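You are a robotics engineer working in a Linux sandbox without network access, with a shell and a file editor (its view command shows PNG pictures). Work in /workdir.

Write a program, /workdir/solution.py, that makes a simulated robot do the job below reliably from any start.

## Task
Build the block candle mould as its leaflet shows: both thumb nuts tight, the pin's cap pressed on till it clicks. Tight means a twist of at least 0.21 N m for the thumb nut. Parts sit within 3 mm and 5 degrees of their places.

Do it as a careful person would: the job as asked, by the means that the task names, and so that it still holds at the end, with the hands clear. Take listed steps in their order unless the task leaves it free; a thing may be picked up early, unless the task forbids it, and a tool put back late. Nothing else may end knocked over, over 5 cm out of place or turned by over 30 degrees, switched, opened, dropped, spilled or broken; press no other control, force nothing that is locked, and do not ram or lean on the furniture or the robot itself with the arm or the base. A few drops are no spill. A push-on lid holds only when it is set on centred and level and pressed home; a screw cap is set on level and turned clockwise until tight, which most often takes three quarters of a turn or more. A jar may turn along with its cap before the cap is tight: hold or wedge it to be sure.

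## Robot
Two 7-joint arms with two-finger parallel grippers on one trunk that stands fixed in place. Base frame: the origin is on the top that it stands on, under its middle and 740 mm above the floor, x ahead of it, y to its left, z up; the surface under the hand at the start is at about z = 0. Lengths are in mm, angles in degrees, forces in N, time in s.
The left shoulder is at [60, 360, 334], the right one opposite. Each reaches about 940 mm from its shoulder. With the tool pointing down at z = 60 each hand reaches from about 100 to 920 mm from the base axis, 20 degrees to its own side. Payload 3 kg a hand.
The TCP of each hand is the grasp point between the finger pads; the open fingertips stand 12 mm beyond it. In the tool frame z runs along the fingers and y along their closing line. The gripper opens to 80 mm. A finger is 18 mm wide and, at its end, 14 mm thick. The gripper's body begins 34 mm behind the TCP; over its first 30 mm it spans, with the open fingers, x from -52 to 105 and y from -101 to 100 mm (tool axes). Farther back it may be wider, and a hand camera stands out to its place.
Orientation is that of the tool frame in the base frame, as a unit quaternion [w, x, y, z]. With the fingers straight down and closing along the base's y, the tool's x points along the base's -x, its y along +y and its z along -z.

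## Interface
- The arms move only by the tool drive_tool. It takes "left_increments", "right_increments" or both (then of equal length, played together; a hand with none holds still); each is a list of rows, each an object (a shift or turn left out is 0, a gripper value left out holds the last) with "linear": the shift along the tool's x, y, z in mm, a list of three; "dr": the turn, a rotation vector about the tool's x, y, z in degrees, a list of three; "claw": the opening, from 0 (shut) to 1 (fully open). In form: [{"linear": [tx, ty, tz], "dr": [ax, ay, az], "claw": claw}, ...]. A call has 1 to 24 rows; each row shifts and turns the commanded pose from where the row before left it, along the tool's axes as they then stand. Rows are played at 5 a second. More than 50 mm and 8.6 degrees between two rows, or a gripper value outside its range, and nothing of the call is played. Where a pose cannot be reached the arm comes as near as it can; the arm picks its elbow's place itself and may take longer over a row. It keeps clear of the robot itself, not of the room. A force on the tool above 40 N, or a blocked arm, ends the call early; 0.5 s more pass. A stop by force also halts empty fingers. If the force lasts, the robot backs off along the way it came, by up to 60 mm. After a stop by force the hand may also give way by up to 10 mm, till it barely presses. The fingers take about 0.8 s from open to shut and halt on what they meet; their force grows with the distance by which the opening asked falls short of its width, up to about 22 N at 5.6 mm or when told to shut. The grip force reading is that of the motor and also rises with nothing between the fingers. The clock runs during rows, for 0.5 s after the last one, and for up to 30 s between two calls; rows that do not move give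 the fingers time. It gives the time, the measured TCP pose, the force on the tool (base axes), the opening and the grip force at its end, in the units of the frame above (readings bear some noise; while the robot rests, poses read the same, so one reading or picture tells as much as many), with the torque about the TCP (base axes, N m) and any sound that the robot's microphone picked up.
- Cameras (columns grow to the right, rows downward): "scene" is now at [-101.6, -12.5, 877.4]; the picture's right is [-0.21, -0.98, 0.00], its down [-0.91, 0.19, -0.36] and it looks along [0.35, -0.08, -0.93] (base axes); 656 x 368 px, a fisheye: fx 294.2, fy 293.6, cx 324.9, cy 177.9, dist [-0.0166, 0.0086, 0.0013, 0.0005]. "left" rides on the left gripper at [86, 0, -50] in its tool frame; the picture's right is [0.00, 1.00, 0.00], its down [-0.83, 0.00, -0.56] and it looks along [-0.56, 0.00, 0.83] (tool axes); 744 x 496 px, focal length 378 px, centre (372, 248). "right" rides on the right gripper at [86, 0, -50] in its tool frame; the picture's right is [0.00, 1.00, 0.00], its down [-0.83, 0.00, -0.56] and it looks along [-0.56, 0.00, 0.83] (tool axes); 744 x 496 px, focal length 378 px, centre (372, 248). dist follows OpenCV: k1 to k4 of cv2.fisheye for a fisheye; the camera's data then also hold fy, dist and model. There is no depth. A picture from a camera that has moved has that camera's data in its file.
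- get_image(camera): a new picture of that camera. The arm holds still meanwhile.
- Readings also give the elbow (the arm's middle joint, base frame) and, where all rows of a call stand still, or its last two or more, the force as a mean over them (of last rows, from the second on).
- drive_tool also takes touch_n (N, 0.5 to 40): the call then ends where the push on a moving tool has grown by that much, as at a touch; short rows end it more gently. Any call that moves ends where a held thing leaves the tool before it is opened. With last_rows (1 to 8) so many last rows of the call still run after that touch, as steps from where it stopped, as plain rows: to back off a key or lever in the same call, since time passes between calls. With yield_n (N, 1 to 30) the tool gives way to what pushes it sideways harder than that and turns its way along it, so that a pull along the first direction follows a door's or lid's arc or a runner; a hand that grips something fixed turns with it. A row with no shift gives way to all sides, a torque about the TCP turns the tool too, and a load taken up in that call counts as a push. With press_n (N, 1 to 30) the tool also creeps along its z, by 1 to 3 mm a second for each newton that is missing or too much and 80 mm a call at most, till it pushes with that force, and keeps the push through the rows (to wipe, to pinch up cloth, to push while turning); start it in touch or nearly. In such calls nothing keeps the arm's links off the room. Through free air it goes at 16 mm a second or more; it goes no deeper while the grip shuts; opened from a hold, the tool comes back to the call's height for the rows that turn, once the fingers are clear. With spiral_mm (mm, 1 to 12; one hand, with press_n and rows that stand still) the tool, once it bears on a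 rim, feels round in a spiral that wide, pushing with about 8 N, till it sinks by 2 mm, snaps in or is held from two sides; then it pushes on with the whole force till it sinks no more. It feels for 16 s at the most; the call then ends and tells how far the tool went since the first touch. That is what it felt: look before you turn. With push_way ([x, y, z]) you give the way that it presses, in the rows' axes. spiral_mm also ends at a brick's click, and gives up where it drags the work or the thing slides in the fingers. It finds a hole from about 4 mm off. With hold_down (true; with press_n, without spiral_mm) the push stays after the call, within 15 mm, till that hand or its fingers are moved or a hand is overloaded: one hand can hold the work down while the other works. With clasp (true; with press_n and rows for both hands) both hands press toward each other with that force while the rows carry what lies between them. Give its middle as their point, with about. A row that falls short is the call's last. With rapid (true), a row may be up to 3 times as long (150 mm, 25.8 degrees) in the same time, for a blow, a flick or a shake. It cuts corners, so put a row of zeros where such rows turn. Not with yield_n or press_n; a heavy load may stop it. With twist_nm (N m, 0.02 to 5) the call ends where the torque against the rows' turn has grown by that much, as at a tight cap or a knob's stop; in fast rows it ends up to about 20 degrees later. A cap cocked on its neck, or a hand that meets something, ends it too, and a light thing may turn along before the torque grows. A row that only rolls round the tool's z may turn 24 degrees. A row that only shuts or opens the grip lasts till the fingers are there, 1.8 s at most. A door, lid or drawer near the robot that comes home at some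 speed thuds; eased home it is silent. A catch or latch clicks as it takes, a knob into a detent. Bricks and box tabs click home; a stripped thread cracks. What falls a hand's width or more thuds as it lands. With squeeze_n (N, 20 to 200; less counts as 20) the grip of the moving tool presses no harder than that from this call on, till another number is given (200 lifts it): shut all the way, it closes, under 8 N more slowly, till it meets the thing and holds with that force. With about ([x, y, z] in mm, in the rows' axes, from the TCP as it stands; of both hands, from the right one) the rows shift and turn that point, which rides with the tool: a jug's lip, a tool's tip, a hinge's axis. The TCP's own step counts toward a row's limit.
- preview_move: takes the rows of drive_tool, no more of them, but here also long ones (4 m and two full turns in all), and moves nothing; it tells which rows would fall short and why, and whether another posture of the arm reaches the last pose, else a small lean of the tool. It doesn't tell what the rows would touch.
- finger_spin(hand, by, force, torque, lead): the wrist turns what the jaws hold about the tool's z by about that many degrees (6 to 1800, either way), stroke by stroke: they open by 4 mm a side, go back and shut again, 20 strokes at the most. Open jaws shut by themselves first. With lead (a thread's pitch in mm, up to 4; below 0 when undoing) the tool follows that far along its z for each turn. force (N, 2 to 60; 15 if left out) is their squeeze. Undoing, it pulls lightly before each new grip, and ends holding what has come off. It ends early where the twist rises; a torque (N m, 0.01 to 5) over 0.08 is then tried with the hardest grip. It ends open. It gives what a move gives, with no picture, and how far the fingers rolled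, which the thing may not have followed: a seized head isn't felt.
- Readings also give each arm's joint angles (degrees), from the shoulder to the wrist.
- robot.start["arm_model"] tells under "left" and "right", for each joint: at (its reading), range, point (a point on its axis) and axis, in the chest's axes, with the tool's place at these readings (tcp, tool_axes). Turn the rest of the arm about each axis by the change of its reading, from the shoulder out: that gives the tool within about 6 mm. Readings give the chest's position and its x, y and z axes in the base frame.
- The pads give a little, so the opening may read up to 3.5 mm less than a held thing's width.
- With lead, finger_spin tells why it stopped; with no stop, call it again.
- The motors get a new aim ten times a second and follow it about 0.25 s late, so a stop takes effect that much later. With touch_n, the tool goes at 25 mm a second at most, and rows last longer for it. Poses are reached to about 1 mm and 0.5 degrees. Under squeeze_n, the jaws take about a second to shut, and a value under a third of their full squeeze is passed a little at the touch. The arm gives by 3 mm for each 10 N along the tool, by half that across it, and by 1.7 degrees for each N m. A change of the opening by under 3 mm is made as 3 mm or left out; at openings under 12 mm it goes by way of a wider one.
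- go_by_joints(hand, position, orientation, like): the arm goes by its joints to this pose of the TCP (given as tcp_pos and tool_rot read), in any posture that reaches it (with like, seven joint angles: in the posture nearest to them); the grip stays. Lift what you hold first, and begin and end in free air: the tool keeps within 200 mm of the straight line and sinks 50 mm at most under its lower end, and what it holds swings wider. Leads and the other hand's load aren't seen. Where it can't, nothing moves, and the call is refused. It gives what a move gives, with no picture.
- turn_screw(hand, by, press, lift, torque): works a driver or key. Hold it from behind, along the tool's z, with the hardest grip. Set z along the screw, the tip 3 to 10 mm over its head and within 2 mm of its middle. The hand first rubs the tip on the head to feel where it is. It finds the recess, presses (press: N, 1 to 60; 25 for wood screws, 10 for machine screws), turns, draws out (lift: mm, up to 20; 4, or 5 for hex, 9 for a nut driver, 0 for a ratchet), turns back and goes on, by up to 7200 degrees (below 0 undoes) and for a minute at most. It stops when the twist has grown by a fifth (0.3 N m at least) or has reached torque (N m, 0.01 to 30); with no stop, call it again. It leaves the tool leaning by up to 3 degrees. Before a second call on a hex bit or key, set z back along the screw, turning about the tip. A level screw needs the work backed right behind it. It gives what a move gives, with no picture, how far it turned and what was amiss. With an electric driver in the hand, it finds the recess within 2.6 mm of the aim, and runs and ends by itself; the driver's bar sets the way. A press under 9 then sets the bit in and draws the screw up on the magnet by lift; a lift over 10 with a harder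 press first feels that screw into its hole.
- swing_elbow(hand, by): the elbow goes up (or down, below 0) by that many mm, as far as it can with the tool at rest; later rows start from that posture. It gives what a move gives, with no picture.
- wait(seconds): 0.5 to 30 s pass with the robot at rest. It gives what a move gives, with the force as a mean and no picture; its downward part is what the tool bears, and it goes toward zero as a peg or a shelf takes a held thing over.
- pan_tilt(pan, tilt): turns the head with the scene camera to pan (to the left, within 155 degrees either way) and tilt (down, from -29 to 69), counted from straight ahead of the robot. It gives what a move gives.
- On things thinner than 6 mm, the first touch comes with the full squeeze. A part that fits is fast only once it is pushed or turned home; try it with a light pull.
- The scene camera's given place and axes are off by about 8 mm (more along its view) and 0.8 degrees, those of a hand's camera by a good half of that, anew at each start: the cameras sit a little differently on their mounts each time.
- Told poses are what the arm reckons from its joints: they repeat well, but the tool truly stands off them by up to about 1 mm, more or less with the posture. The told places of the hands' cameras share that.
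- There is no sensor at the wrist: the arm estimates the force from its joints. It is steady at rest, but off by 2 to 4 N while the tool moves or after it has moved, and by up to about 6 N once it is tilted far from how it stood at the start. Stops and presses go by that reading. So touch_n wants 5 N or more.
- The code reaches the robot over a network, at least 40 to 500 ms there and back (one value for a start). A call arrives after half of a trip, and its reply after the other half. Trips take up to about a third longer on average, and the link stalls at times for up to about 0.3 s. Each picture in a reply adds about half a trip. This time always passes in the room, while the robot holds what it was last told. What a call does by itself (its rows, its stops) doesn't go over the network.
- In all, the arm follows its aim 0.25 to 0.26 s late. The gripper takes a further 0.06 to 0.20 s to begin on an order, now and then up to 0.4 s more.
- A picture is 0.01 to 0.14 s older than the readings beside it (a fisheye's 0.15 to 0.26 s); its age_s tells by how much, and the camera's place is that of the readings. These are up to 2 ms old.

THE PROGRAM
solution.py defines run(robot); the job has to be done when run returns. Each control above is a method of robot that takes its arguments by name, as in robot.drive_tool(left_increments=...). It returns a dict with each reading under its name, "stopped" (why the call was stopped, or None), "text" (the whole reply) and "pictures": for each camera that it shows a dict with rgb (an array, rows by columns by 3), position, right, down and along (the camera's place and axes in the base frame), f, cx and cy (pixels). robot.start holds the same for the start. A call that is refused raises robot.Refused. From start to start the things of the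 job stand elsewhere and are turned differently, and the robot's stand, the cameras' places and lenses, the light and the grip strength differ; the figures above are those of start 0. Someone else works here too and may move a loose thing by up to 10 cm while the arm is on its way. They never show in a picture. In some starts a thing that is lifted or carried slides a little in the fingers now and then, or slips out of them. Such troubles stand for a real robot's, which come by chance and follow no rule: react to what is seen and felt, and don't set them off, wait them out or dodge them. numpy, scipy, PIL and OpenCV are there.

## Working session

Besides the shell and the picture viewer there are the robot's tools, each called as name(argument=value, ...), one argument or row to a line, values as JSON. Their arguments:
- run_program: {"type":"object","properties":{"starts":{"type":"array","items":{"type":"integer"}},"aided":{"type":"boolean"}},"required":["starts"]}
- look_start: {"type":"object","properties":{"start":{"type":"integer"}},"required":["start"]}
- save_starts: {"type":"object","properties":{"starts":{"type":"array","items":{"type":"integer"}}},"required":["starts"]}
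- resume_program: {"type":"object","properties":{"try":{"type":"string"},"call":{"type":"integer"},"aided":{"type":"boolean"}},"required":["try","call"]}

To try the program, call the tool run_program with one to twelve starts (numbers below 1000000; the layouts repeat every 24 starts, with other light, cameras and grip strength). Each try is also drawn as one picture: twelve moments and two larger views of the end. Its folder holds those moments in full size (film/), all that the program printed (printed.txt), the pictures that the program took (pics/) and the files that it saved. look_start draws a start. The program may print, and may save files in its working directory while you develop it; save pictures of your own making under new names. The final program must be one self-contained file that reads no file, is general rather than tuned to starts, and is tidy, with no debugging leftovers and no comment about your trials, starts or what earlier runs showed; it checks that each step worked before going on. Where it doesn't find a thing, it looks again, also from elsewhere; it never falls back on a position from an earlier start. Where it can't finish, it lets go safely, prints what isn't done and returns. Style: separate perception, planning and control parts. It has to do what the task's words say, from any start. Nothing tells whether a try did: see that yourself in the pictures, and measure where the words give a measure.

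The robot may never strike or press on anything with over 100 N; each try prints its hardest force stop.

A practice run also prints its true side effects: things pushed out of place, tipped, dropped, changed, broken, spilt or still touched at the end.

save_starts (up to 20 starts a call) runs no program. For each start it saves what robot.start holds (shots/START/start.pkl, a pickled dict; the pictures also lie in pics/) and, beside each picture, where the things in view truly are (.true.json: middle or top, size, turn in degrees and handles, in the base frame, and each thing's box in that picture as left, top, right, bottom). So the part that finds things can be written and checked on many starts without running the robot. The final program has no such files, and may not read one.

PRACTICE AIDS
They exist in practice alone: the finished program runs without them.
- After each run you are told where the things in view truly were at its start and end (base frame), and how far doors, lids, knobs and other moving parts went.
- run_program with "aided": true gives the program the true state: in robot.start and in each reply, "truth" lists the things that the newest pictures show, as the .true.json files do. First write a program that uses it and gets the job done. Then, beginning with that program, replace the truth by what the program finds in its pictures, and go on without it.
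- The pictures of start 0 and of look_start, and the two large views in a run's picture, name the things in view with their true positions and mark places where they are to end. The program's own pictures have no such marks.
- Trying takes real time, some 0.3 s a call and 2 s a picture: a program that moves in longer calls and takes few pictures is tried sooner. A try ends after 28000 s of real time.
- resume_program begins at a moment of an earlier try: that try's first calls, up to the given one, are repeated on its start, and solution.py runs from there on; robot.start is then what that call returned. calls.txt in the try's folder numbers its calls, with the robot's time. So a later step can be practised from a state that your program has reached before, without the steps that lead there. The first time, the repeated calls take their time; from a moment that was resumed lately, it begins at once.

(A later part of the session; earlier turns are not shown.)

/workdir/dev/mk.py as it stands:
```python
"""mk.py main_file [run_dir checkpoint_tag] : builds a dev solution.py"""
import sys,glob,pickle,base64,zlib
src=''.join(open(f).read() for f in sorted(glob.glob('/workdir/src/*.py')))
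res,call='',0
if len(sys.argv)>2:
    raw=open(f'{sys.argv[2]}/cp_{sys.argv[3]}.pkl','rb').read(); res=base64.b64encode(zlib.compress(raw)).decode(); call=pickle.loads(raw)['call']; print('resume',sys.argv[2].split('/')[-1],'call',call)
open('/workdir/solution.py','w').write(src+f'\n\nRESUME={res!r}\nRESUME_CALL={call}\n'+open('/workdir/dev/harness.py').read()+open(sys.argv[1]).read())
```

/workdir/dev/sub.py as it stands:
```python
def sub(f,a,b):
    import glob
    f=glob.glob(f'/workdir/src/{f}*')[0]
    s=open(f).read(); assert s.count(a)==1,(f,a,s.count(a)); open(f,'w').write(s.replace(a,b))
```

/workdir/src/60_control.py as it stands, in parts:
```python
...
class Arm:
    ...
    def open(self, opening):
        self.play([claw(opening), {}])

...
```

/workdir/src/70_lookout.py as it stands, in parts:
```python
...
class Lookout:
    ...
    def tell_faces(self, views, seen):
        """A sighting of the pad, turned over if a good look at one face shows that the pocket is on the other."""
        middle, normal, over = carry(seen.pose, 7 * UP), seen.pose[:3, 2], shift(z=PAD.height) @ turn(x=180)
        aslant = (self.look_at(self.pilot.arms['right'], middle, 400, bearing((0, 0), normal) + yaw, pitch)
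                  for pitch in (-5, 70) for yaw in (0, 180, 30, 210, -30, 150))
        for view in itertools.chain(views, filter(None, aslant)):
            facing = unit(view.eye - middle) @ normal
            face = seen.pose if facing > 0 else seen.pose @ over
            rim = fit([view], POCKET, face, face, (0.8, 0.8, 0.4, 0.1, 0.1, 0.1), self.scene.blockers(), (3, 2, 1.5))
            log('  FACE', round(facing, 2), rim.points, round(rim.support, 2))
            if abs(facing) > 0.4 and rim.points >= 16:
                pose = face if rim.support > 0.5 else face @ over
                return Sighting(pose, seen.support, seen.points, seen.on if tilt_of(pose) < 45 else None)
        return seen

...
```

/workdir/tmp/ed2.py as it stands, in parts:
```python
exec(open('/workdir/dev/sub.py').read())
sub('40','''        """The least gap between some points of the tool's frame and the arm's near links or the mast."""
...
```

```bash
cd /workdir; python3 - <<'E'
exec(open('dev/sub.py').read())
sub('70',"rim.support > 0.5 else","rim.support > 0.6 else")
E
cat dev/m_all.py; python3 dev/mk.py dev/m_all.py
```

```text
def dev_main(b, st):
    b.build()
```

run_program(
  starts=[120,121,122,123,124,125,126,127,128,129,130,131],
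  aided=true,
)

```text
start 120: the program ran to its end; ended at 2070 s after 1092 calls; force stops 1, the hardest at 40 N; side effects: none; picture: runs/062_start120/film.png
truly, at the start (base frame, mm): mould base middle [145.0, -137.0, 69.0], turned -6.0 degrees; mould pad middle [361.0, -83.0, 7.0], turned 97.0 degrees; wick pin middle [439.0, 16.0, 64.0], turned 92.0 degrees; corner post middle [461.0, 119.0, 55.0], turned -88.0 degrees; corner post middle [462.0, 69.0, 55.0], turned -88.0 degrees; corner post middle [411.0, 117.0, 55.0], turned -88.0 degrees; corner post middle [412.0, 67.0, 55.0], turned -88.0 degrees; fluted mould wall middle [362.0, 90.0, 48.0], turned -88.0 degrees; fluted mould wall middle [324.0, 89.0, 48.0], turned -88.0 degrees; smooth mould wall middle [286.0, 87.0, 48.0], turned -88.0 degrees; smooth mould wall middle [248.0, 86.0, 48.0], turned -88.0 degrees; top frame middle [395.0, -331.0, 17.0], turned -77.0 degrees; centring bar middle [310.0, -350.0, 16.0], turned -77.0 degrees; thumb nut middle [325.0, -185.0, 7.0], turned 170.0 degrees; pin cap middle [430.0, -67.0, 8.0], turned 29.0 degrees; mould leaflet middle [634.0, -179.0, 133.0], turned -88.0 degrees
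truly, at the end (base frame, mm): mould base middle [183.0, -126.0, 69.0], turned -10.0 degrees; mould pad middle [184.0, -126.0, 24.0], turned -10.0 degrees; wick pin middle [184.0, -126.0, 85.0], turned 12.0 degrees; corner post middle [154.0, -84.0, 57.0], turned -100.0 degrees; corner post middle [142.0, -155.0, 57.0], turned -100.0 degrees; corner post middle [213.0, -167.0, 57.0], turned 170.0 degrees; corner post middle [225.0, -97.0, 57.0], turned -99.0 degrees; fluted mould wall middle [219.0, -132.0, 64.0], turned -100.0 degrees; fluted mould wall middle [148.0, -120.0, 64.0], turned -99.0 degrees; smooth mould wall middle [189.0, -90.0, 64.0], turned -10.0 degrees; smooth mould wall middle [178.0, -161.0, 64.0], turned -10.0 degrees; top frame middle [183.0, -125.0, 112.0], turned -10.0 degrees; centring bar middle [184.0, -126.0, 121.0], turned -10.0 degrees; thumb nut middle [260.0, -139.0, 132.0], turned -160.0 degrees; thumb nut middle [106.0, -112.0, 132.0], turned -88.0 degrees; pin cap middle [184.0, -126.0, 144.0], turned 12.0 degrees
truly, parts that move: light switch rocker turns from -7 (shut) to 7 (open) degrees: 7 at the start, 7 to 7 on the way, 7 at the end
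Trouble: the frame is not seen where it should be.
The frame is found 1 mm from where it was thought to be, tilted by 0 degrees.
Trouble: the frame stopped 8 mm above its place.
Trouble: the left arm was stopped: stopped (left hand): the held thing left the tool; the commanded pose is now the measured one.
The cap is no longer in the fingers.
The cap is found 72 mm from where it was thought to be, tilted by 0 degrees.
The mould is built.

start 121: the program ran to its end; ended at 1660 s after 911 calls; force stops 0; side effects: none; picture: runs/062_start121/film.png
truly, at the start (base frame, mm): mould base middle [382.0, -413.0, 69.0], turned -43.0 degrees; wick pin middle [378.0, -266.0, 64.0], turned 88.0 degrees; corner post middle [407.0, -165.0, 55.0], turned -92.0 degrees; corner post middle [405.0, -215.0, 55.0], turned -92.0 degrees; corner post middle [357.0, -163.0, 55.0], turned -92.0 degrees; corner post middle [355.0, -213.0, 55.0], turned -92.0 degrees; fluted mould wall middle [306.0, -186.0, 48.0], turned -92.0 degrees; fluted mould wall middle [268.0, -184.0, 48.0], turned -92.0 degrees; smooth mould wall middle [230.0, -183.0, 48.0], turned -92.0 degrees; smooth mould wall middle [192.0, -181.0, 48.0], turned -92.0 degrees; top frame middle [410.0, -628.0, 17.0], turned -88.0 degrees; centring bar middle [322.0, -631.0, 16.0], turned -88.0 degrees; mould leaflet middle [630.0, -443.0, 133.0], turned -87.0 degrees; frame rest middle [384.0, -629.0, 6.0], turned -88.0 degrees; puzzle leaflet middle [604.0, 190.0, 133.0], turned -90.0 degrees; white interlocking candle middle [405.0, -52.0, 17.0], turned -85.0 degrees
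truly, at the end (base frame, mm): mould base middle [382.0, -414.0, 69.0], turned -43.0 degrees; mould pad middle [382.0, -414.0, 24.0], turned 47.0 degrees; wick pin middle [382.0, -415.0, 85.0], turned 114.0 degrees; corner post middle [433.0, -412.0, 57.0], turned -43.0 degrees; corner post middle [380.0, -363.0, 57.0], turned 137.0 degrees; corner post middle [384.0, -465.0, 57.0], turned -43.0 degrees; corner post middle [331.0, -416.0, 57.0], turned 137.0 degrees; fluted mould wall middle [355.0, -389.0, 64.0], turned -133.0 degrees; fluted mould wall middle [408.0, -438.0, 64.0], turned -134.0 degrees; smooth mould wall middle [407.0, -388.0, 64.0], turned -43.0 degrees; smooth mould wall middle [357.0, -440.0, 64.0], turned -43.0 degrees; top frame middle [383.0, -413.0, 112.0], turned 137.0 degrees; centring bar middle [383.0, -414.0, 121.0], turned -43.0 degrees; thumb nut middle [439.0, -467.0, 132.0], turned -56.0 degrees; thumb nut middle [325.0, -360.0, 132.0], turned -100.0 degrees; pin cap middle [382.0, -415.0, 144.0], turned 7.0 degrees
truly, parts that move: light switch rocker turns from -7 (shut) to 7 (open) degrees: 7 at the start, 7 to 7 on the way, 7 at the end
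Trouble: there is no free way for the right arm.
Trouble: there is no free way for the right arm.
The mould is built.

start 122: the program ran to its end; ended at 1676 s after 913 calls; force stops 0; side effects: none; picture: runs/062_start122/film.png
truly, at the start (base frame, mm): mould base middle [385.0, -112.0, 69.0], turned 91.0 degrees; mould pad middle [167.0, -217.0, 7.0], turned -82.0 degrees; corner post middle [456.0, 151.0, 55.0], turned -86.0 degrees; corner post middle [460.0, 101.0, 55.0], turned -86.0 degrees; corner post middle [406.0, 147.0, 55.0], turned -86.0 degrees; corner post middle [410.0, 97.0, 55.0], turned -86.0 degrees; fluted mould wall middle [359.0, 118.0, 48.0], turned -86.0 degrees; fluted mould wall middle [321.0, 115.0, 48.0], turned -86.0 degrees; smooth mould wall middle [283.0, 112.0, 48.0], turned -86.0 degrees; smooth mould wall middle [245.0, 110.0, 48.0], turned -86.0 degrees; top frame middle [393.0, -332.0, 17.0], turned -80.0 degrees; centring bar middle [306.0, -347.0, 16.0], turned -80.0 degrees; thumb nut middle [156.0, -146.0, 7.0], turned -146.0 degrees; thumb nut middle [284.0, -118.0, 7.0], turned -96.0 degrees; mould leaflet middle [628.0, -55.0, 133.0], turned -92.0 degrees; light switch rocker middle [785.0, -250.0, 453.0], turned to 7.0 degrees (shut -7.0, open 7.0)
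truly, at the end (base frame, mm): mould base middle [384.0, -113.0, 69.0], turned 90.0 degrees; corner post middle [348.0, -77.0, 57.0], turned 1.0 degrees; corner post middle [349.0, -149.0, 57.0], turned 90.0 degrees; smooth mould wall middle [348.0, -114.0, 64.0], turned -90.0 degrees; smooth mould wall middle [421.0, -113.0, 64.0], turned -90.0 degrees; top frame middle [385.0, -112.0, 112.0], turned 90.0 degrees; centring bar middle [385.0, -112.0, 121.0], turned 90.0 degrees; thumb nut middle [383.0, -35.0, 132.0], turned -125.0 degrees; thumb nut middle [385.0, -191.0, 132.0], turned 64.0 degrees; pin cap middle [384.0, -112.0, 144.0], turned -21.0 degrees
truly, parts that move: light switch rocker turns from -7 (shut) to 7 (open) degrees: 7 at the start, 7 to 7 on the way, 7 at the end
Trouble: the left hand was stopped: stopped in row 10 (left hand): the held thing left the tool; the commanded pose is now the measured one.
The cap is no longer in the fingers.
The cap is found 2 mm from where it was thought to be, tilted by 0 degrees.
The mould is built.

start 123: the program ran to its end; ended at 2094 s after 1064 calls; force stops 0; side effects: none; picture: runs/062_start123/film.png
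truly, at the start (base frame, mm): mould base middle [359.0, -105.0, 69.0], turned 82.0 degrees; mould pad middle [137.0, -207.0, 7.0], turned 54.0 degrees; corner post middle [346.0, 166.0, 55.0], turned -96.0 degrees; corner post middle [340.0, 116.0, 55.0], turned -96.0 degrees; corner post middle [296.0, 171.0, 55.0], turned -96.0 degrees; corner post middle [291.0, 121.0, 55.0], turned -96.0 degrees; fluted mould wall middle [244.0, 152.0, 48.0], turned -96.0 degrees; fluted mould wall middle [206.0, 156.0, 48.0], turned -96.0 degrees; smooth mould wall middle [168.0, 159.0, 48.0], turned -96.0 degrees; smooth mould wall middle [130.0, 163.0, 48.0], turned -96.0 degrees; top frame middle [415.0, -348.0, 17.0], turned -95.0 degrees; centring bar middle [327.0, -341.0, 16.0], turned -95.0 degrees; thumb nut middle [263.0, -265.0, 7.0], turned -134.0 degrees; thumb nut middle [221.0, -59.0, 7.0], turned 48.0 degrees; light switch rocker middle [785.0, -250.0, 453.0], turned to 7.0 degrees (shut -7.0, open 7.0); puzzle leaflet middle [604.0, 490.0, 133.0], turned -90.0 degrees
truly, at the end (base frame, mm): mould base middle [358.0, -105.0, 69.0], turned 82.0 degrees; mould pad middle [358.0, -105.0, 24.0], turned -8.0 degrees; wick pin middle [359.0, -104.0, 85.0], turned 126.0 degrees; corner post middle [327.0, -65.0, 57.0], turned 81.0 degrees; corner post middle [388.0, -146.0, 57.0], turned -97.0 degrees; corner post middle [317.0, -136.0, 57.0], turned 172.0 degrees; corner post middle [398.0, -75.0, 57.0], turned -8.0 degrees; fluted mould wall middle [363.0, -70.0, 64.0], turned -8.0 degrees; fluted mould wall middle [353.0, -141.0, 64.0], turned 172.0 degrees; smooth mould wall middle [393.0, -110.0, 64.0], turned 82.0 degrees; smooth mould wall middle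 [322.0, -100.0, 64.0], turned 81.0 degrees; top frame middle [358.0, -105.0, 112.0], turned -98.0 degrees; centring bar middle [358.0, -104.0, 121.0], turned -98.0 degrees; thumb nut middle [369.0, -28.0, 132.0], turned 9.0 degrees; thumb nut middle [346.0, -182.0, 132.0], turned -128.0 degrees
truly, parts that move: light switch rocker turns from -7 (shut) to 7 (open) degrees: 7 at the start, 7 to 7 on the way, 7 at the end
Trouble: the cap is not seen where it should be.
The cap is found 98 mm from where it was thought to be, tilted by 0 degrees.
A nut has come to bear too soon.
The mould is built.

start 124: the program ran to its end; ended at 1904 s after 967 calls; force stops 0; side effects: none; picture: runs/062_start124/film.png
truly, at the start (base frame, mm): mould base middle [322.0, -411.0, 69.0], turned -100.0 degrees; mould pad middle [451.0, -461.0, 7.0], turned 171.0 degrees; wick pin middle [365.0, -249.0, 64.0], turned 95.0 degrees; corner post middle [381.0, -146.0, 55.0], turned -85.0 degrees; corner post middle [385.0, -195.0, 55.0], turned -85.0 degrees; corner post middle [331.0, -150.0, 55.0], turned -85.0 degrees; corner post middle [335.0, -200.0, 55.0], turned -85.0 degrees; fluted mould wall middle [284.0, -179.0, 48.0], turned -85.0 degrees; fluted mould wall middle [246.0, -182.0, 48.0], turned -85.0 degrees; smooth mould wall middle [208.0, -185.0, 48.0], turned -85.0 degrees; smooth mould wall middle [170.0, -188.0, 48.0], turned -85.0 degrees; top frame middle [402.0, -636.0, 17.0], turned -84.0 degrees; centring bar middle [315.0, -646.0, 16.0], turned -84.0 degrees; white interlocking candle middle [405.0, -52.0, 17.0], turned -85.0 degrees; mould leaflet middle [619.0, -409.0, 133.0], turned -87.0 degrees; puzzle leaflet middle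 [604.0, 190.0, 133.0], turned -90.0 degrees
truly, at the end (base frame, mm): mould base middle [361.0, -423.0, 69.0], turned -100.0 degrees; mould pad middle [361.0, -424.0, 24.0], turned 79.0 degrees; wick pin middle [361.0, -424.0, 85.0], turned -77.0 degrees; corner post middle [389.0, -465.0, 57.0], turned 170.0 degrees; corner post middle [402.0, -395.0, 57.0], turned 78.0 degrees; corner post middle [332.0, -381.0, 57.0], turned -101.0 degrees; corner post middle [319.0, -452.0, 57.0], turned 169.0 degrees; fluted mould wall middle [367.0, -388.0, 64.0], turned 169.0 degrees; fluted mould wall middle [354.0, -459.0, 64.0], turned 170.0 degrees; smooth mould wall middle [396.0, -429.0, 64.0], turned -101.0 degrees; smooth mould wall middle [326.0, -417.0, 64.0], turned -101.0 degrees; top frame middle [361.0, -423.0, 112.0], turned -100.0 degrees; centring bar middle [360.0, -423.0, 121.0], turned 80.0 degrees; thumb nut middle [346.0, -500.0, 132.0], turned 159.0 degrees; thumb nut middle [375.0, -347.0, 132.0], turned -54.0 degrees; pin cap middle [361.0, -424.0, 144.0], turned -28.0 degrees
truly, parts that move: light switch rocker turns from -7 (shut) to 7 (open) degrees: 7 at the start, 7 to 7 on the way, 7 at the end
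The mould is built.

start 125: the program ran to its end; ended at 1697 s after 944 calls; force stops 0; side effects: none; picture: runs/062_start125/film.png
truly, at the start (base frame, mm): mould base middle [320.0, -207.0, 69.0], turned -90.0 degrees; mould pad middle [131.0, -193.0, 7.0], turned -129.0 degrees; wick pin middle [341.0, -38.0, 64.0], turned 87.0 degrees; corner post middle [372.0, 62.0, 55.0], turned -93.0 degrees; corner post middle [369.0, 12.0, 55.0], turned -93.0 degrees; corner post middle [322.0, 65.0, 55.0], turned -93.0 degrees; corner post middle [319.0, 15.0, 55.0], turned -93.0 degrees; fluted mould wall middle [271.0, 43.0, 48.0], turned -93.0 degrees; fluted mould wall middle [233.0, 45.0, 48.0], turned -93.0 degrees; smooth mould wall middle [195.0, 47.0, 48.0], turned -93.0 degrees; smooth mould wall middle [157.0, 49.0, 48.0], turned -93.0 degrees; top frame middle [396.0, -432.0, 17.0], turned -100.0 degrees; centring bar middle [309.0, -417.0, 16.0], turned -100.0 degrees; thumb nut middle [466.0, -193.0, 7.0], turned 5.0 degrees; mould leaflet middle [624.0, -208.0, 133.0], turned -93.0 degrees; white interlocking candle middle [405.0, 148.0, 17.0], turned -85.0 degrees
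truly, at the end (base frame, mm): mould base middle [319.0, -207.0, 69.0], turned -89.0 degrees; mould pad middle [319.0, -208.0, 24.0], turned -179.0 degrees; wick pin middle [319.0, -207.0, 85.0], turned 158.0 degrees; corner post middle [284.0, -243.0, 57.0], turned -179.0 degrees; corner post middle [355.0, -242.0, 57.0], turned 1.0 degrees; corner post middle [355.0, -171.0, 57.0], turned -179.0 degrees; corner post middle [283.0, -172.0, 57.0], turned -89.0 degrees; fluted mould wall middle [320.0, -243.0, 64.0], turned -179.0 degrees; smooth mould wall middle [355.0, -206.0, 64.0], turned -90.0 degrees; smooth mould wall middle [283.0, -207.0, 64.0], turned -89.0 degrees; top frame middle [320.0, -207.0, 112.0], turned -89.0 degrees; centring bar middle [319.0, -207.0, 121.0], turned 91.0 degrees; thumb nut middle [318.0, -129.0, 132.0], turned 10.0 degrees; thumb nut middle [320.0, -285.0, 132.0], turned -73.0 degrees; pin cap middle [319.0, -207.0, 144.0], turned -167.0 degrees
truly, parts that move: light switch rocker turns from -7 (shut) to 7 (open) degrees: 7 at the start, 7 to 7 on the way, 7 at the end
Trouble: the nut is not seen where it should be.
The nut is found 55 mm from where it was thought to be, tilted by 0 degrees.
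The mould is built.

start 126: the program ran to its end; ended at 1650 s after 882 calls; force stops 0; side effects: none; picture: runs/062_start126/film.png
truly, at the start (base frame, mm): mould base middle [367.0, -115.0, 69.0], turned -3.0 degrees; mould pad middle [178.0, -76.0, 7.0], turned -122.0 degrees; corner post middle [334.0, 170.0, 55.0], turned -72.0 degrees; corner post middle [350.0, 122.0, 55.0], turned -72.0 degrees; corner post middle [287.0, 154.0, 55.0], turned -72.0 degrees; corner post middle [302.0, 107.0, 55.0], turned -72.0 degrees; fluted mould wall middle [247.0, 115.0, 48.0], turned -72.0 degrees; fluted mould wall middle [211.0, 104.0, 48.0], turned -72.0 degrees; smooth mould wall middle [174.0, 92.0, 48.0], turned -72.0 degrees; smooth mould wall middle [138.0, 81.0, 48.0], turned -72.0 degrees; top frame middle [425.0, -327.0, 17.0], turned -86.0 degrees; centring bar middle [337.0, -333.0, 16.0], turned -86.0 degrees; thumb nut middle [239.0, -241.0, 7.0], turned -111.0 degrees; thumb nut middle [248.0, -346.0, 7.0], turned -96.0 degrees; frame rest middle [399.0, -329.0, 6.0], turned -86.0 degrees; light switch rocker middle [785.0, -250.0, 453.0], turned to 7.0 degrees (shut -7.0, open 7.0)
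truly, at the end (base frame, mm): mould base middle [367.0, -116.0, 69.0], turned -3.0 degrees; mould pad middle [367.0, -116.0, 24.0], turned -93.0 degrees; wick pin middle [367.0, -116.0, 85.0], turned -26.0 degrees; corner post middle [333.0, -78.0, 57.0], turned -93.0 degrees; corner post middle [405.0, -83.0, 57.0], turned 177.0 degrees; corner post middle [329.0, -151.0, 57.0], turned 176.0 degrees; fluted mould wall middle [331.0, -115.0, 64.0], turned 87.0 degrees; fluted mould wall middle [403.0, -118.0, 64.0], turned -93.0 degrees; smooth mould wall middle [369.0, -81.0, 64.0], turned -4.0 degrees; top frame middle [367.0, -116.0, 112.0], turned 177.0 degrees; centring bar middle [367.0, -116.0, 121.0], turned 177.0 degrees; thumb nut middle [445.0, -121.0, 132.0], turned -125.0 degrees; thumb nut middle [289.0, -112.0, 132.0], turned 81.0 degrees; pin cap middle [367.0, -116.0, 144.0], turned -115.0 degrees
truly, parts that move: light switch rocker turns from -7 (shut) to 7 (open) degrees: 7 at the start, 7 to 7 on the way, 7 at the end
The mould is built.

start 127: the program ran to its end; ended at 1600 s after 912 calls; force stops 0; side effects: none; picture: runs/062_start127/film.png
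truly, at the start (base frame, mm): mould base middle [260.0, -130.0, 69.0], turned 27.0 degrees; mould pad middle [180.0, -280.0, 7.0], turned -99.0 degrees; corner post middle [319.0, 121.0, 55.0], turned -99.0 degrees; corner post middle [311.0, 72.0, 55.0], turned -99.0 degrees; corner post middle [270.0, 130.0, 55.0], turned -99.0 degrees; corner post middle [262.0, 80.0, 55.0], turned -99.0 degrees; fluted mould wall middle [217.0, 113.0, 48.0], turned -99.0 degrees; fluted mould wall middle [179.0, 119.0, 48.0], turned -99.0 degrees; smooth mould wall middle [142.0, 126.0, 48.0], turned -99.0 degrees; smooth mould wall middle [104.0, 132.0, 48.0], turned -99.0 degrees; top frame middle [371.0, -338.0, 17.0], turned -91.0 degrees; centring bar middle [283.0, -337.0, 16.0], turned -91.0 degrees; thumb nut middle [236.0, -364.0, 7.0], turned -170.0 degrees; thumb nut middle [215.0, -415.0, 7.0], turned 63.0 degrees; pin cap middle [410.0, -28.0, 8.0], turned 84.0 degrees; mould leaflet middle [584.0, -124.0, 133.0], turned -87.0 degrees
truly, at the end (base frame, mm): mould base middle [260.0, -130.0, 69.0], turned 27.0 degrees; corner post middle [276.0, -82.0, 57.0], turned 27.0 degrees; corner post middle [212.0, -114.0, 57.0], turned 117.0 degrees; fluted mould wall middle [292.0, -114.0, 64.0], turned -64.0 degrees; smooth mould wall middle [276.0, -162.0, 64.0], turned 27.0 degrees; smooth mould wall middle [244.0, -98.0, 64.0], turned 27.0 degrees; top frame middle [260.0, -130.0, 112.0], turned 27.0 degrees; centring bar middle [260.0, -131.0, 121.0], turned -153.0 degrees; thumb nut middle [330.0, -95.0, 132.0], turned 63.0 degrees; thumb nut middle [215.0, -415.0, 7.0], turned 63.0 degrees
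truly, parts that move: light switch rocker turns from -7 (shut) to 7 (open) degrees: 7 at the start, 7 to 7 on the way, 7 at the end
Trouble: the right arm was stopped: stopped (right hand): the held thing left the tool; the commanded pose is now the measured one.
The post is no longer in the fingers.
The post is found 39 mm from where it was thought to be, tilted by 43 degrees.
Trouble: the right hand was stopped: stopped in row 4 (right hand): the force on the tool changed by as much as was asked; the commanded pose now lies on the row's line, as far along as the tool got.
Trouble: the left hand was stopped: stopped in row 4 (left hand): the held thing left the tool; the commanded pose is now the measured one.
The nut is no longer in the fingers.
The nut is found 34 mm from where it was thought to be, tilted by 135 degrees.
Trouble: there is no free way for the right arm.
The nut is found 1 mm from where it was thought to be, tilted by 90 degrees.
Trouble: there is no free way for the right arm.
Trouble: there is no free way for the right arm.
Trouble: there is no free way for the right arm.
Trouble: there is no free way for the right arm.
Trouble: there is no free way for the right arm.
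Trouble: neither arm has a way to take the nut to its place.
Trouble: neither arm has a way to take the nut to its place.
Not done: the nut is not in its place.

start 128: the program ran to its end; ended at 2096 s after 916 calls; force stops 0; side effects: none; picture: runs/062_start128/film.png
truly, at the start (base frame, mm): mould base middle [279.0, -117.0, 69.0], turned -89.0 degrees; mould pad middle [111.0, -125.0, 7.0], turned 29.0 degrees; corner post middle [331.0, 136.0, 55.0], turned -101.0 degrees; corner post middle [322.0, 87.0, 55.0], turned -101.0 degrees; corner post middle [282.0, 145.0, 55.0], turned -101.0 degrees; corner post middle [273.0, 96.0, 55.0], turned -101.0 degrees; fluted mould wall middle [228.0, 130.0, 48.0], turned -101.0 degrees; fluted mould wall middle [191.0, 137.0, 48.0], turned -101.0 degrees; smooth mould wall middle [153.0, 144.0, 48.0], turned -101.0 degrees; smooth mould wall middle [116.0, 151.0, 48.0], turned -101.0 degrees; top frame middle [369.0, -346.0, 17.0], turned -97.0 degrees; centring bar middle [281.0, -335.0, 16.0], turned -97.0 degrees; thumb nut middle [397.0, -75.0, 7.0], turned -115.0 degrees; thumb nut middle [158.0, -198.0, 7.0], turned 145.0 degrees; mould leaflet middle [559.0, -64.0, 133.0], turned -86.0 degrees; light switch rocker middle [735.0, -250.0, 453.0], turned to 7.0 degrees (shut -7.0, open 7.0)
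truly, at the end (base frame, mm): mould base middle [278.0, -117.0, 69.0], turned -88.0 degrees; mould pad middle [278.0, -117.0, 24.0], turned 2.0 degrees; wick pin middle [279.0, -117.0, 85.0], turned 31.0 degrees; corner post middle [244.0, -154.0, 57.0], turned -178.0 degrees; corner post middle [241.0, -82.0, 57.0], turned 91.0 degrees; corner post middle [313.0, -80.0, 57.0], turned 2.0 degrees; corner post middle [315.0, -152.0, 57.0], turned 2.0 degrees; fluted mould wall middle [279.0, -153.0, 64.0], turned 2.0 degrees; fluted mould wall middle [277.0, -81.0, 64.0], turned -178.0 degrees; smooth mould wall middle [314.0, -116.0, 64.0], turned 92.0 degrees; smooth mould wall middle [242.0, -118.0, 64.0], turned -88.0 degrees; top frame middle [279.0, -116.0, 112.0], turned -88.0 degrees; centring bar middle [279.0, -117.0, 121.0], turned 92.0 degrees; thumb nut middle [281.0, -195.0, 132.0], turned -94.0 degrees; thumb nut middle [276.0, -39.0, 132.0], turned 18.0 degrees
truly, parts that move: light switch rocker turns from -7 (shut) to 7 (open) degrees: 7 at the start, 7 to 7 on the way, 7 at the end
Trouble: the left arm would fall short on its way down.
The mould is built.

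start 129: the program ran to its end; ended at 1644 s after 908 calls; force stops 0; side effects: none; picture: runs/062_start129/film.png
truly, at the start (base frame, mm): mould base middle [401.0, -111.0, 69.0], turned -107.0 degrees; mould pad middle [226.0, -301.0, 7.0], turned -64.0 degrees; corner post middle [413.0, 160.0, 55.0], turned -94.0 degrees; corner post middle [410.0, 110.0, 55.0], turned -94.0 degrees; corner post middle [363.0, 163.0, 55.0], turned -94.0 degrees; corner post middle [360.0, 113.0, 55.0], turned -94.0 degrees; fluted mould wall middle [312.0, 141.0, 48.0], turned -94.0 degrees; fluted mould wall middle [274.0, 144.0, 48.0], turned -94.0 degrees; smooth mould wall middle [236.0, 146.0, 48.0], turned -94.0 degrees; smooth mould wall middle [198.0, 148.0, 48.0], turned -94.0 degrees; top frame middle [460.0, -346.0, 17.0], turned -94.0 degrees; centring bar middle [372.0, -340.0, 16.0], turned -94.0 degrees; thumb nut middle [203.0, -106.0, 7.0], turned 23.0 degrees; thumb nut middle [116.0, -229.0, 7.0], turned 43.0 degrees; mould leaflet middle [639.0, -115.0, 133.0], turned -92.0 degrees; frame rest middle [434.0, -344.0, 6.0], turned -94.0 degrees
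truly, at the end (base frame, mm): mould base middle [402.0, -111.0, 69.0], turned -108.0 degrees; corner post middle [379.0, -65.0, 57.0], turned 162.0 degrees; corner post middle [357.0, -134.0, 57.0], turned -108.0 degrees; smooth mould wall middle [367.0, -100.0, 64.0], turned -107.0 degrees; smooth mould wall middle [437.0, -121.0, 64.0], turned -108.0 degrees; top frame middle [402.0, -110.0, 112.0], turned -108.0 degrees; centring bar middle [402.0, -110.0, 121.0], turned -108.0 degrees; thumb nut middle [379.0, -185.0, 132.0], turned 35.0 degrees; thumb nut middle [426.0, -36.0, 132.0], turned -81.0 degrees
truly, parts that move: light switch rocker turns from -7 (shut) to 7 (open) degrees: 7 at the start, 7 to 7 on the way, 7 at the end
Trouble: the right hand fell short of its aim.
Trouble: the right hand fell short of its aim.
The mould is built.

start 130: the program ran to its end; ended at 2116 s after 951 calls; force stops 0; side effects: none; picture: runs/062_start130/film.png
truly, at the start (base frame, mm): mould base middle [364.0, -397.0, 69.0], turned -143.0 degrees; mould pad middle [178.0, -341.0, 7.0], turned -86.0 degrees; wick pin middle [430.0, -246.0, 64.0], turned 91.0 degrees; corner post middle [453.0, -144.0, 55.0], turned -89.0 degrees; corner post middle [454.0, -194.0, 55.0], turned -89.0 degrees; corner post middle [403.0, -145.0, 55.0], turned -89.0 degrees; corner post middle [404.0, -194.0, 55.0], turned -89.0 degrees; fluted mould wall middle [354.0, -170.0, 48.0], turned -89.0 degrees; fluted mould wall middle [316.0, -171.0, 48.0], turned -89.0 degrees; smooth mould wall middle [278.0, -171.0, 48.0], turned -89.0 degrees; smooth mould wall middle [240.0, -172.0, 48.0], turned -89.0 degrees; top frame middle [301.0, -641.0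, 17.0], turned -90.0 degrees; thumb nut middle [450.0, -581.0, 7.0], turned -155.0 degrees; white interlocking candle middle [405.0, -52.0, 17.0], turned -85.0 degrees; brown interlocking candle middle [405.0, 40.0, 17.0], turned -96.0 degrees; puzzle leaflet middle [604.0, 190.0, 133.0], turned -90.0 degrees
truly, at the end (base frame, mm): mould base middle [364.0, -397.0, 69.0], turned -143.0 degrees; mould pad middle [364.0, -397.0, 24.0], turned -144.0 degrees; wick pin middle [364.0, -397.0, 85.0], turned 171.0 degrees; corner post middle [356.0, -448.0, 57.0], turned 38.0 degrees; corner post middle [371.0, -347.0, 57.0], turned 37.0 degrees; corner post middle [314.0, -390.0, 57.0], turned 127.0 degrees; fluted mould wall middle [393.0, -376.0, 64.0], turned 127.0 degrees; fluted mould wall middle [335.0, -419.0, 64.0], turned -53.0 degrees; smooth mould wall middle [386.0, -426.0, 64.0], turned -144.0 degrees; smooth mould wall middle [342.0, -368.0, 64.0], turned -144.0 degrees; top frame middle [364.0, -397.0, 112.0], turned -143.0 degrees; centring bar middle [365.0, -397.0, 121.0], turned -143.0 degrees; thumb nut middle [301.0, -444.0, 132.0], turned 179.0 degrees; thumb nut middle [426.0, -351.0, 132.0], turned -136.0 degrees; pin cap middle [364.0, -397.0, 144.0], turned -54.0 degrees
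truly, parts that move: light switch rocker turns from -7 (shut) to 7 (open) degrees: 7 at the start, 7 to 7 on the way, 7 at the end
The mould is built.

start 131: the program ran to its end; ended at 1615 s after 893 calls; force stops 0; side effects: none; picture: runs/062_start131/film.png
truly, at the start (base frame, mm): mould base middle [319.0, -158.0, 69.0], turned -88.0 degrees; mould pad middle [144.0, -197.0, 7.0], turned -25.0 degrees; corner post middle [351.0, 102.0, 55.0], turned -97.0 degrees; corner post middle [345.0, 52.0, 55.0], turned -97.0 degrees; corner post middle [301.0, 107.0, 55.0], turned -97.0 degrees; corner post middle [295.0, 58.0, 55.0], turned -97.0 degrees; fluted mould wall middle [249.0, 89.0, 48.0], turned -97.0 degrees; fluted mould wall middle [211.0, 93.0, 48.0], turned -97.0 degrees; smooth mould wall middle [173.0, 98.0, 48.0], turned -97.0 degrees; smooth mould wall middle [135.0, 102.0, 48.0], turned -97.0 degrees; top frame middle [427.0, -366.0, 17.0], turned -92.0 degrees; centring bar middle [339.0, -362.0, 16.0], turned -92.0 degrees; thumb nut middle [207.0, -295.0, 7.0], turned 39.0 degrees; pin cap middle [446.0, -118.0, 8.0], turned 83.0 degrees; frame rest middle [401.0, -364.0, 6.0], turned -92.0 degrees; mould leaflet middle [600.0, -229.0, 133.0], turned -93.0 degrees
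truly, at the end (base frame, mm): mould base middle [320.0, -158.0, 69.0], turned -88.0 degrees; mould pad middle [320.0, -158.0, 24.0], turned -87.0 degrees; wick pin middle [320.0, -159.0, 85.0], turned 123.0 degrees; corner post middle [283.0, -124.0, 57.0], turned 2.0 degrees; corner post middle [285.0, -195.0, 57.0], turned -87.0 degrees; corner post middle [357.0, -192.0, 57.0], turned 2.0 degrees; corner post middle [354.0, -120.0, 57.0], turned -88.0 degrees; fluted mould wall middle [319.0, -122.0, 64.0], turned 3.0 degrees; smooth mould wall middle [356.0, -156.0, 64.0], turned 92.0 degrees; smooth mould wall middle [284.0, -160.0, 64.0], turned -88.0 degrees; top frame middle [320.0, -158.0, 112.0], turned -88.0 degrees; centring bar middle [320.0, -158.0, 121.0], turned 92.0 degrees; thumb nut middle [323.0, -236.0, 132.0], turned -123.0 degrees; thumb nut middle [317.0, -80.0, 132.0], turned -62.0 degrees; pin cap middle [320.0, -159.0, 144.0], turned -116.0 degrees
truly, parts that move: light switch rocker turns from -7 (shut) to 7 (open) degrees: 7 at the start, 7 to 7 on the way, 7 at the end
The mould is built.
```

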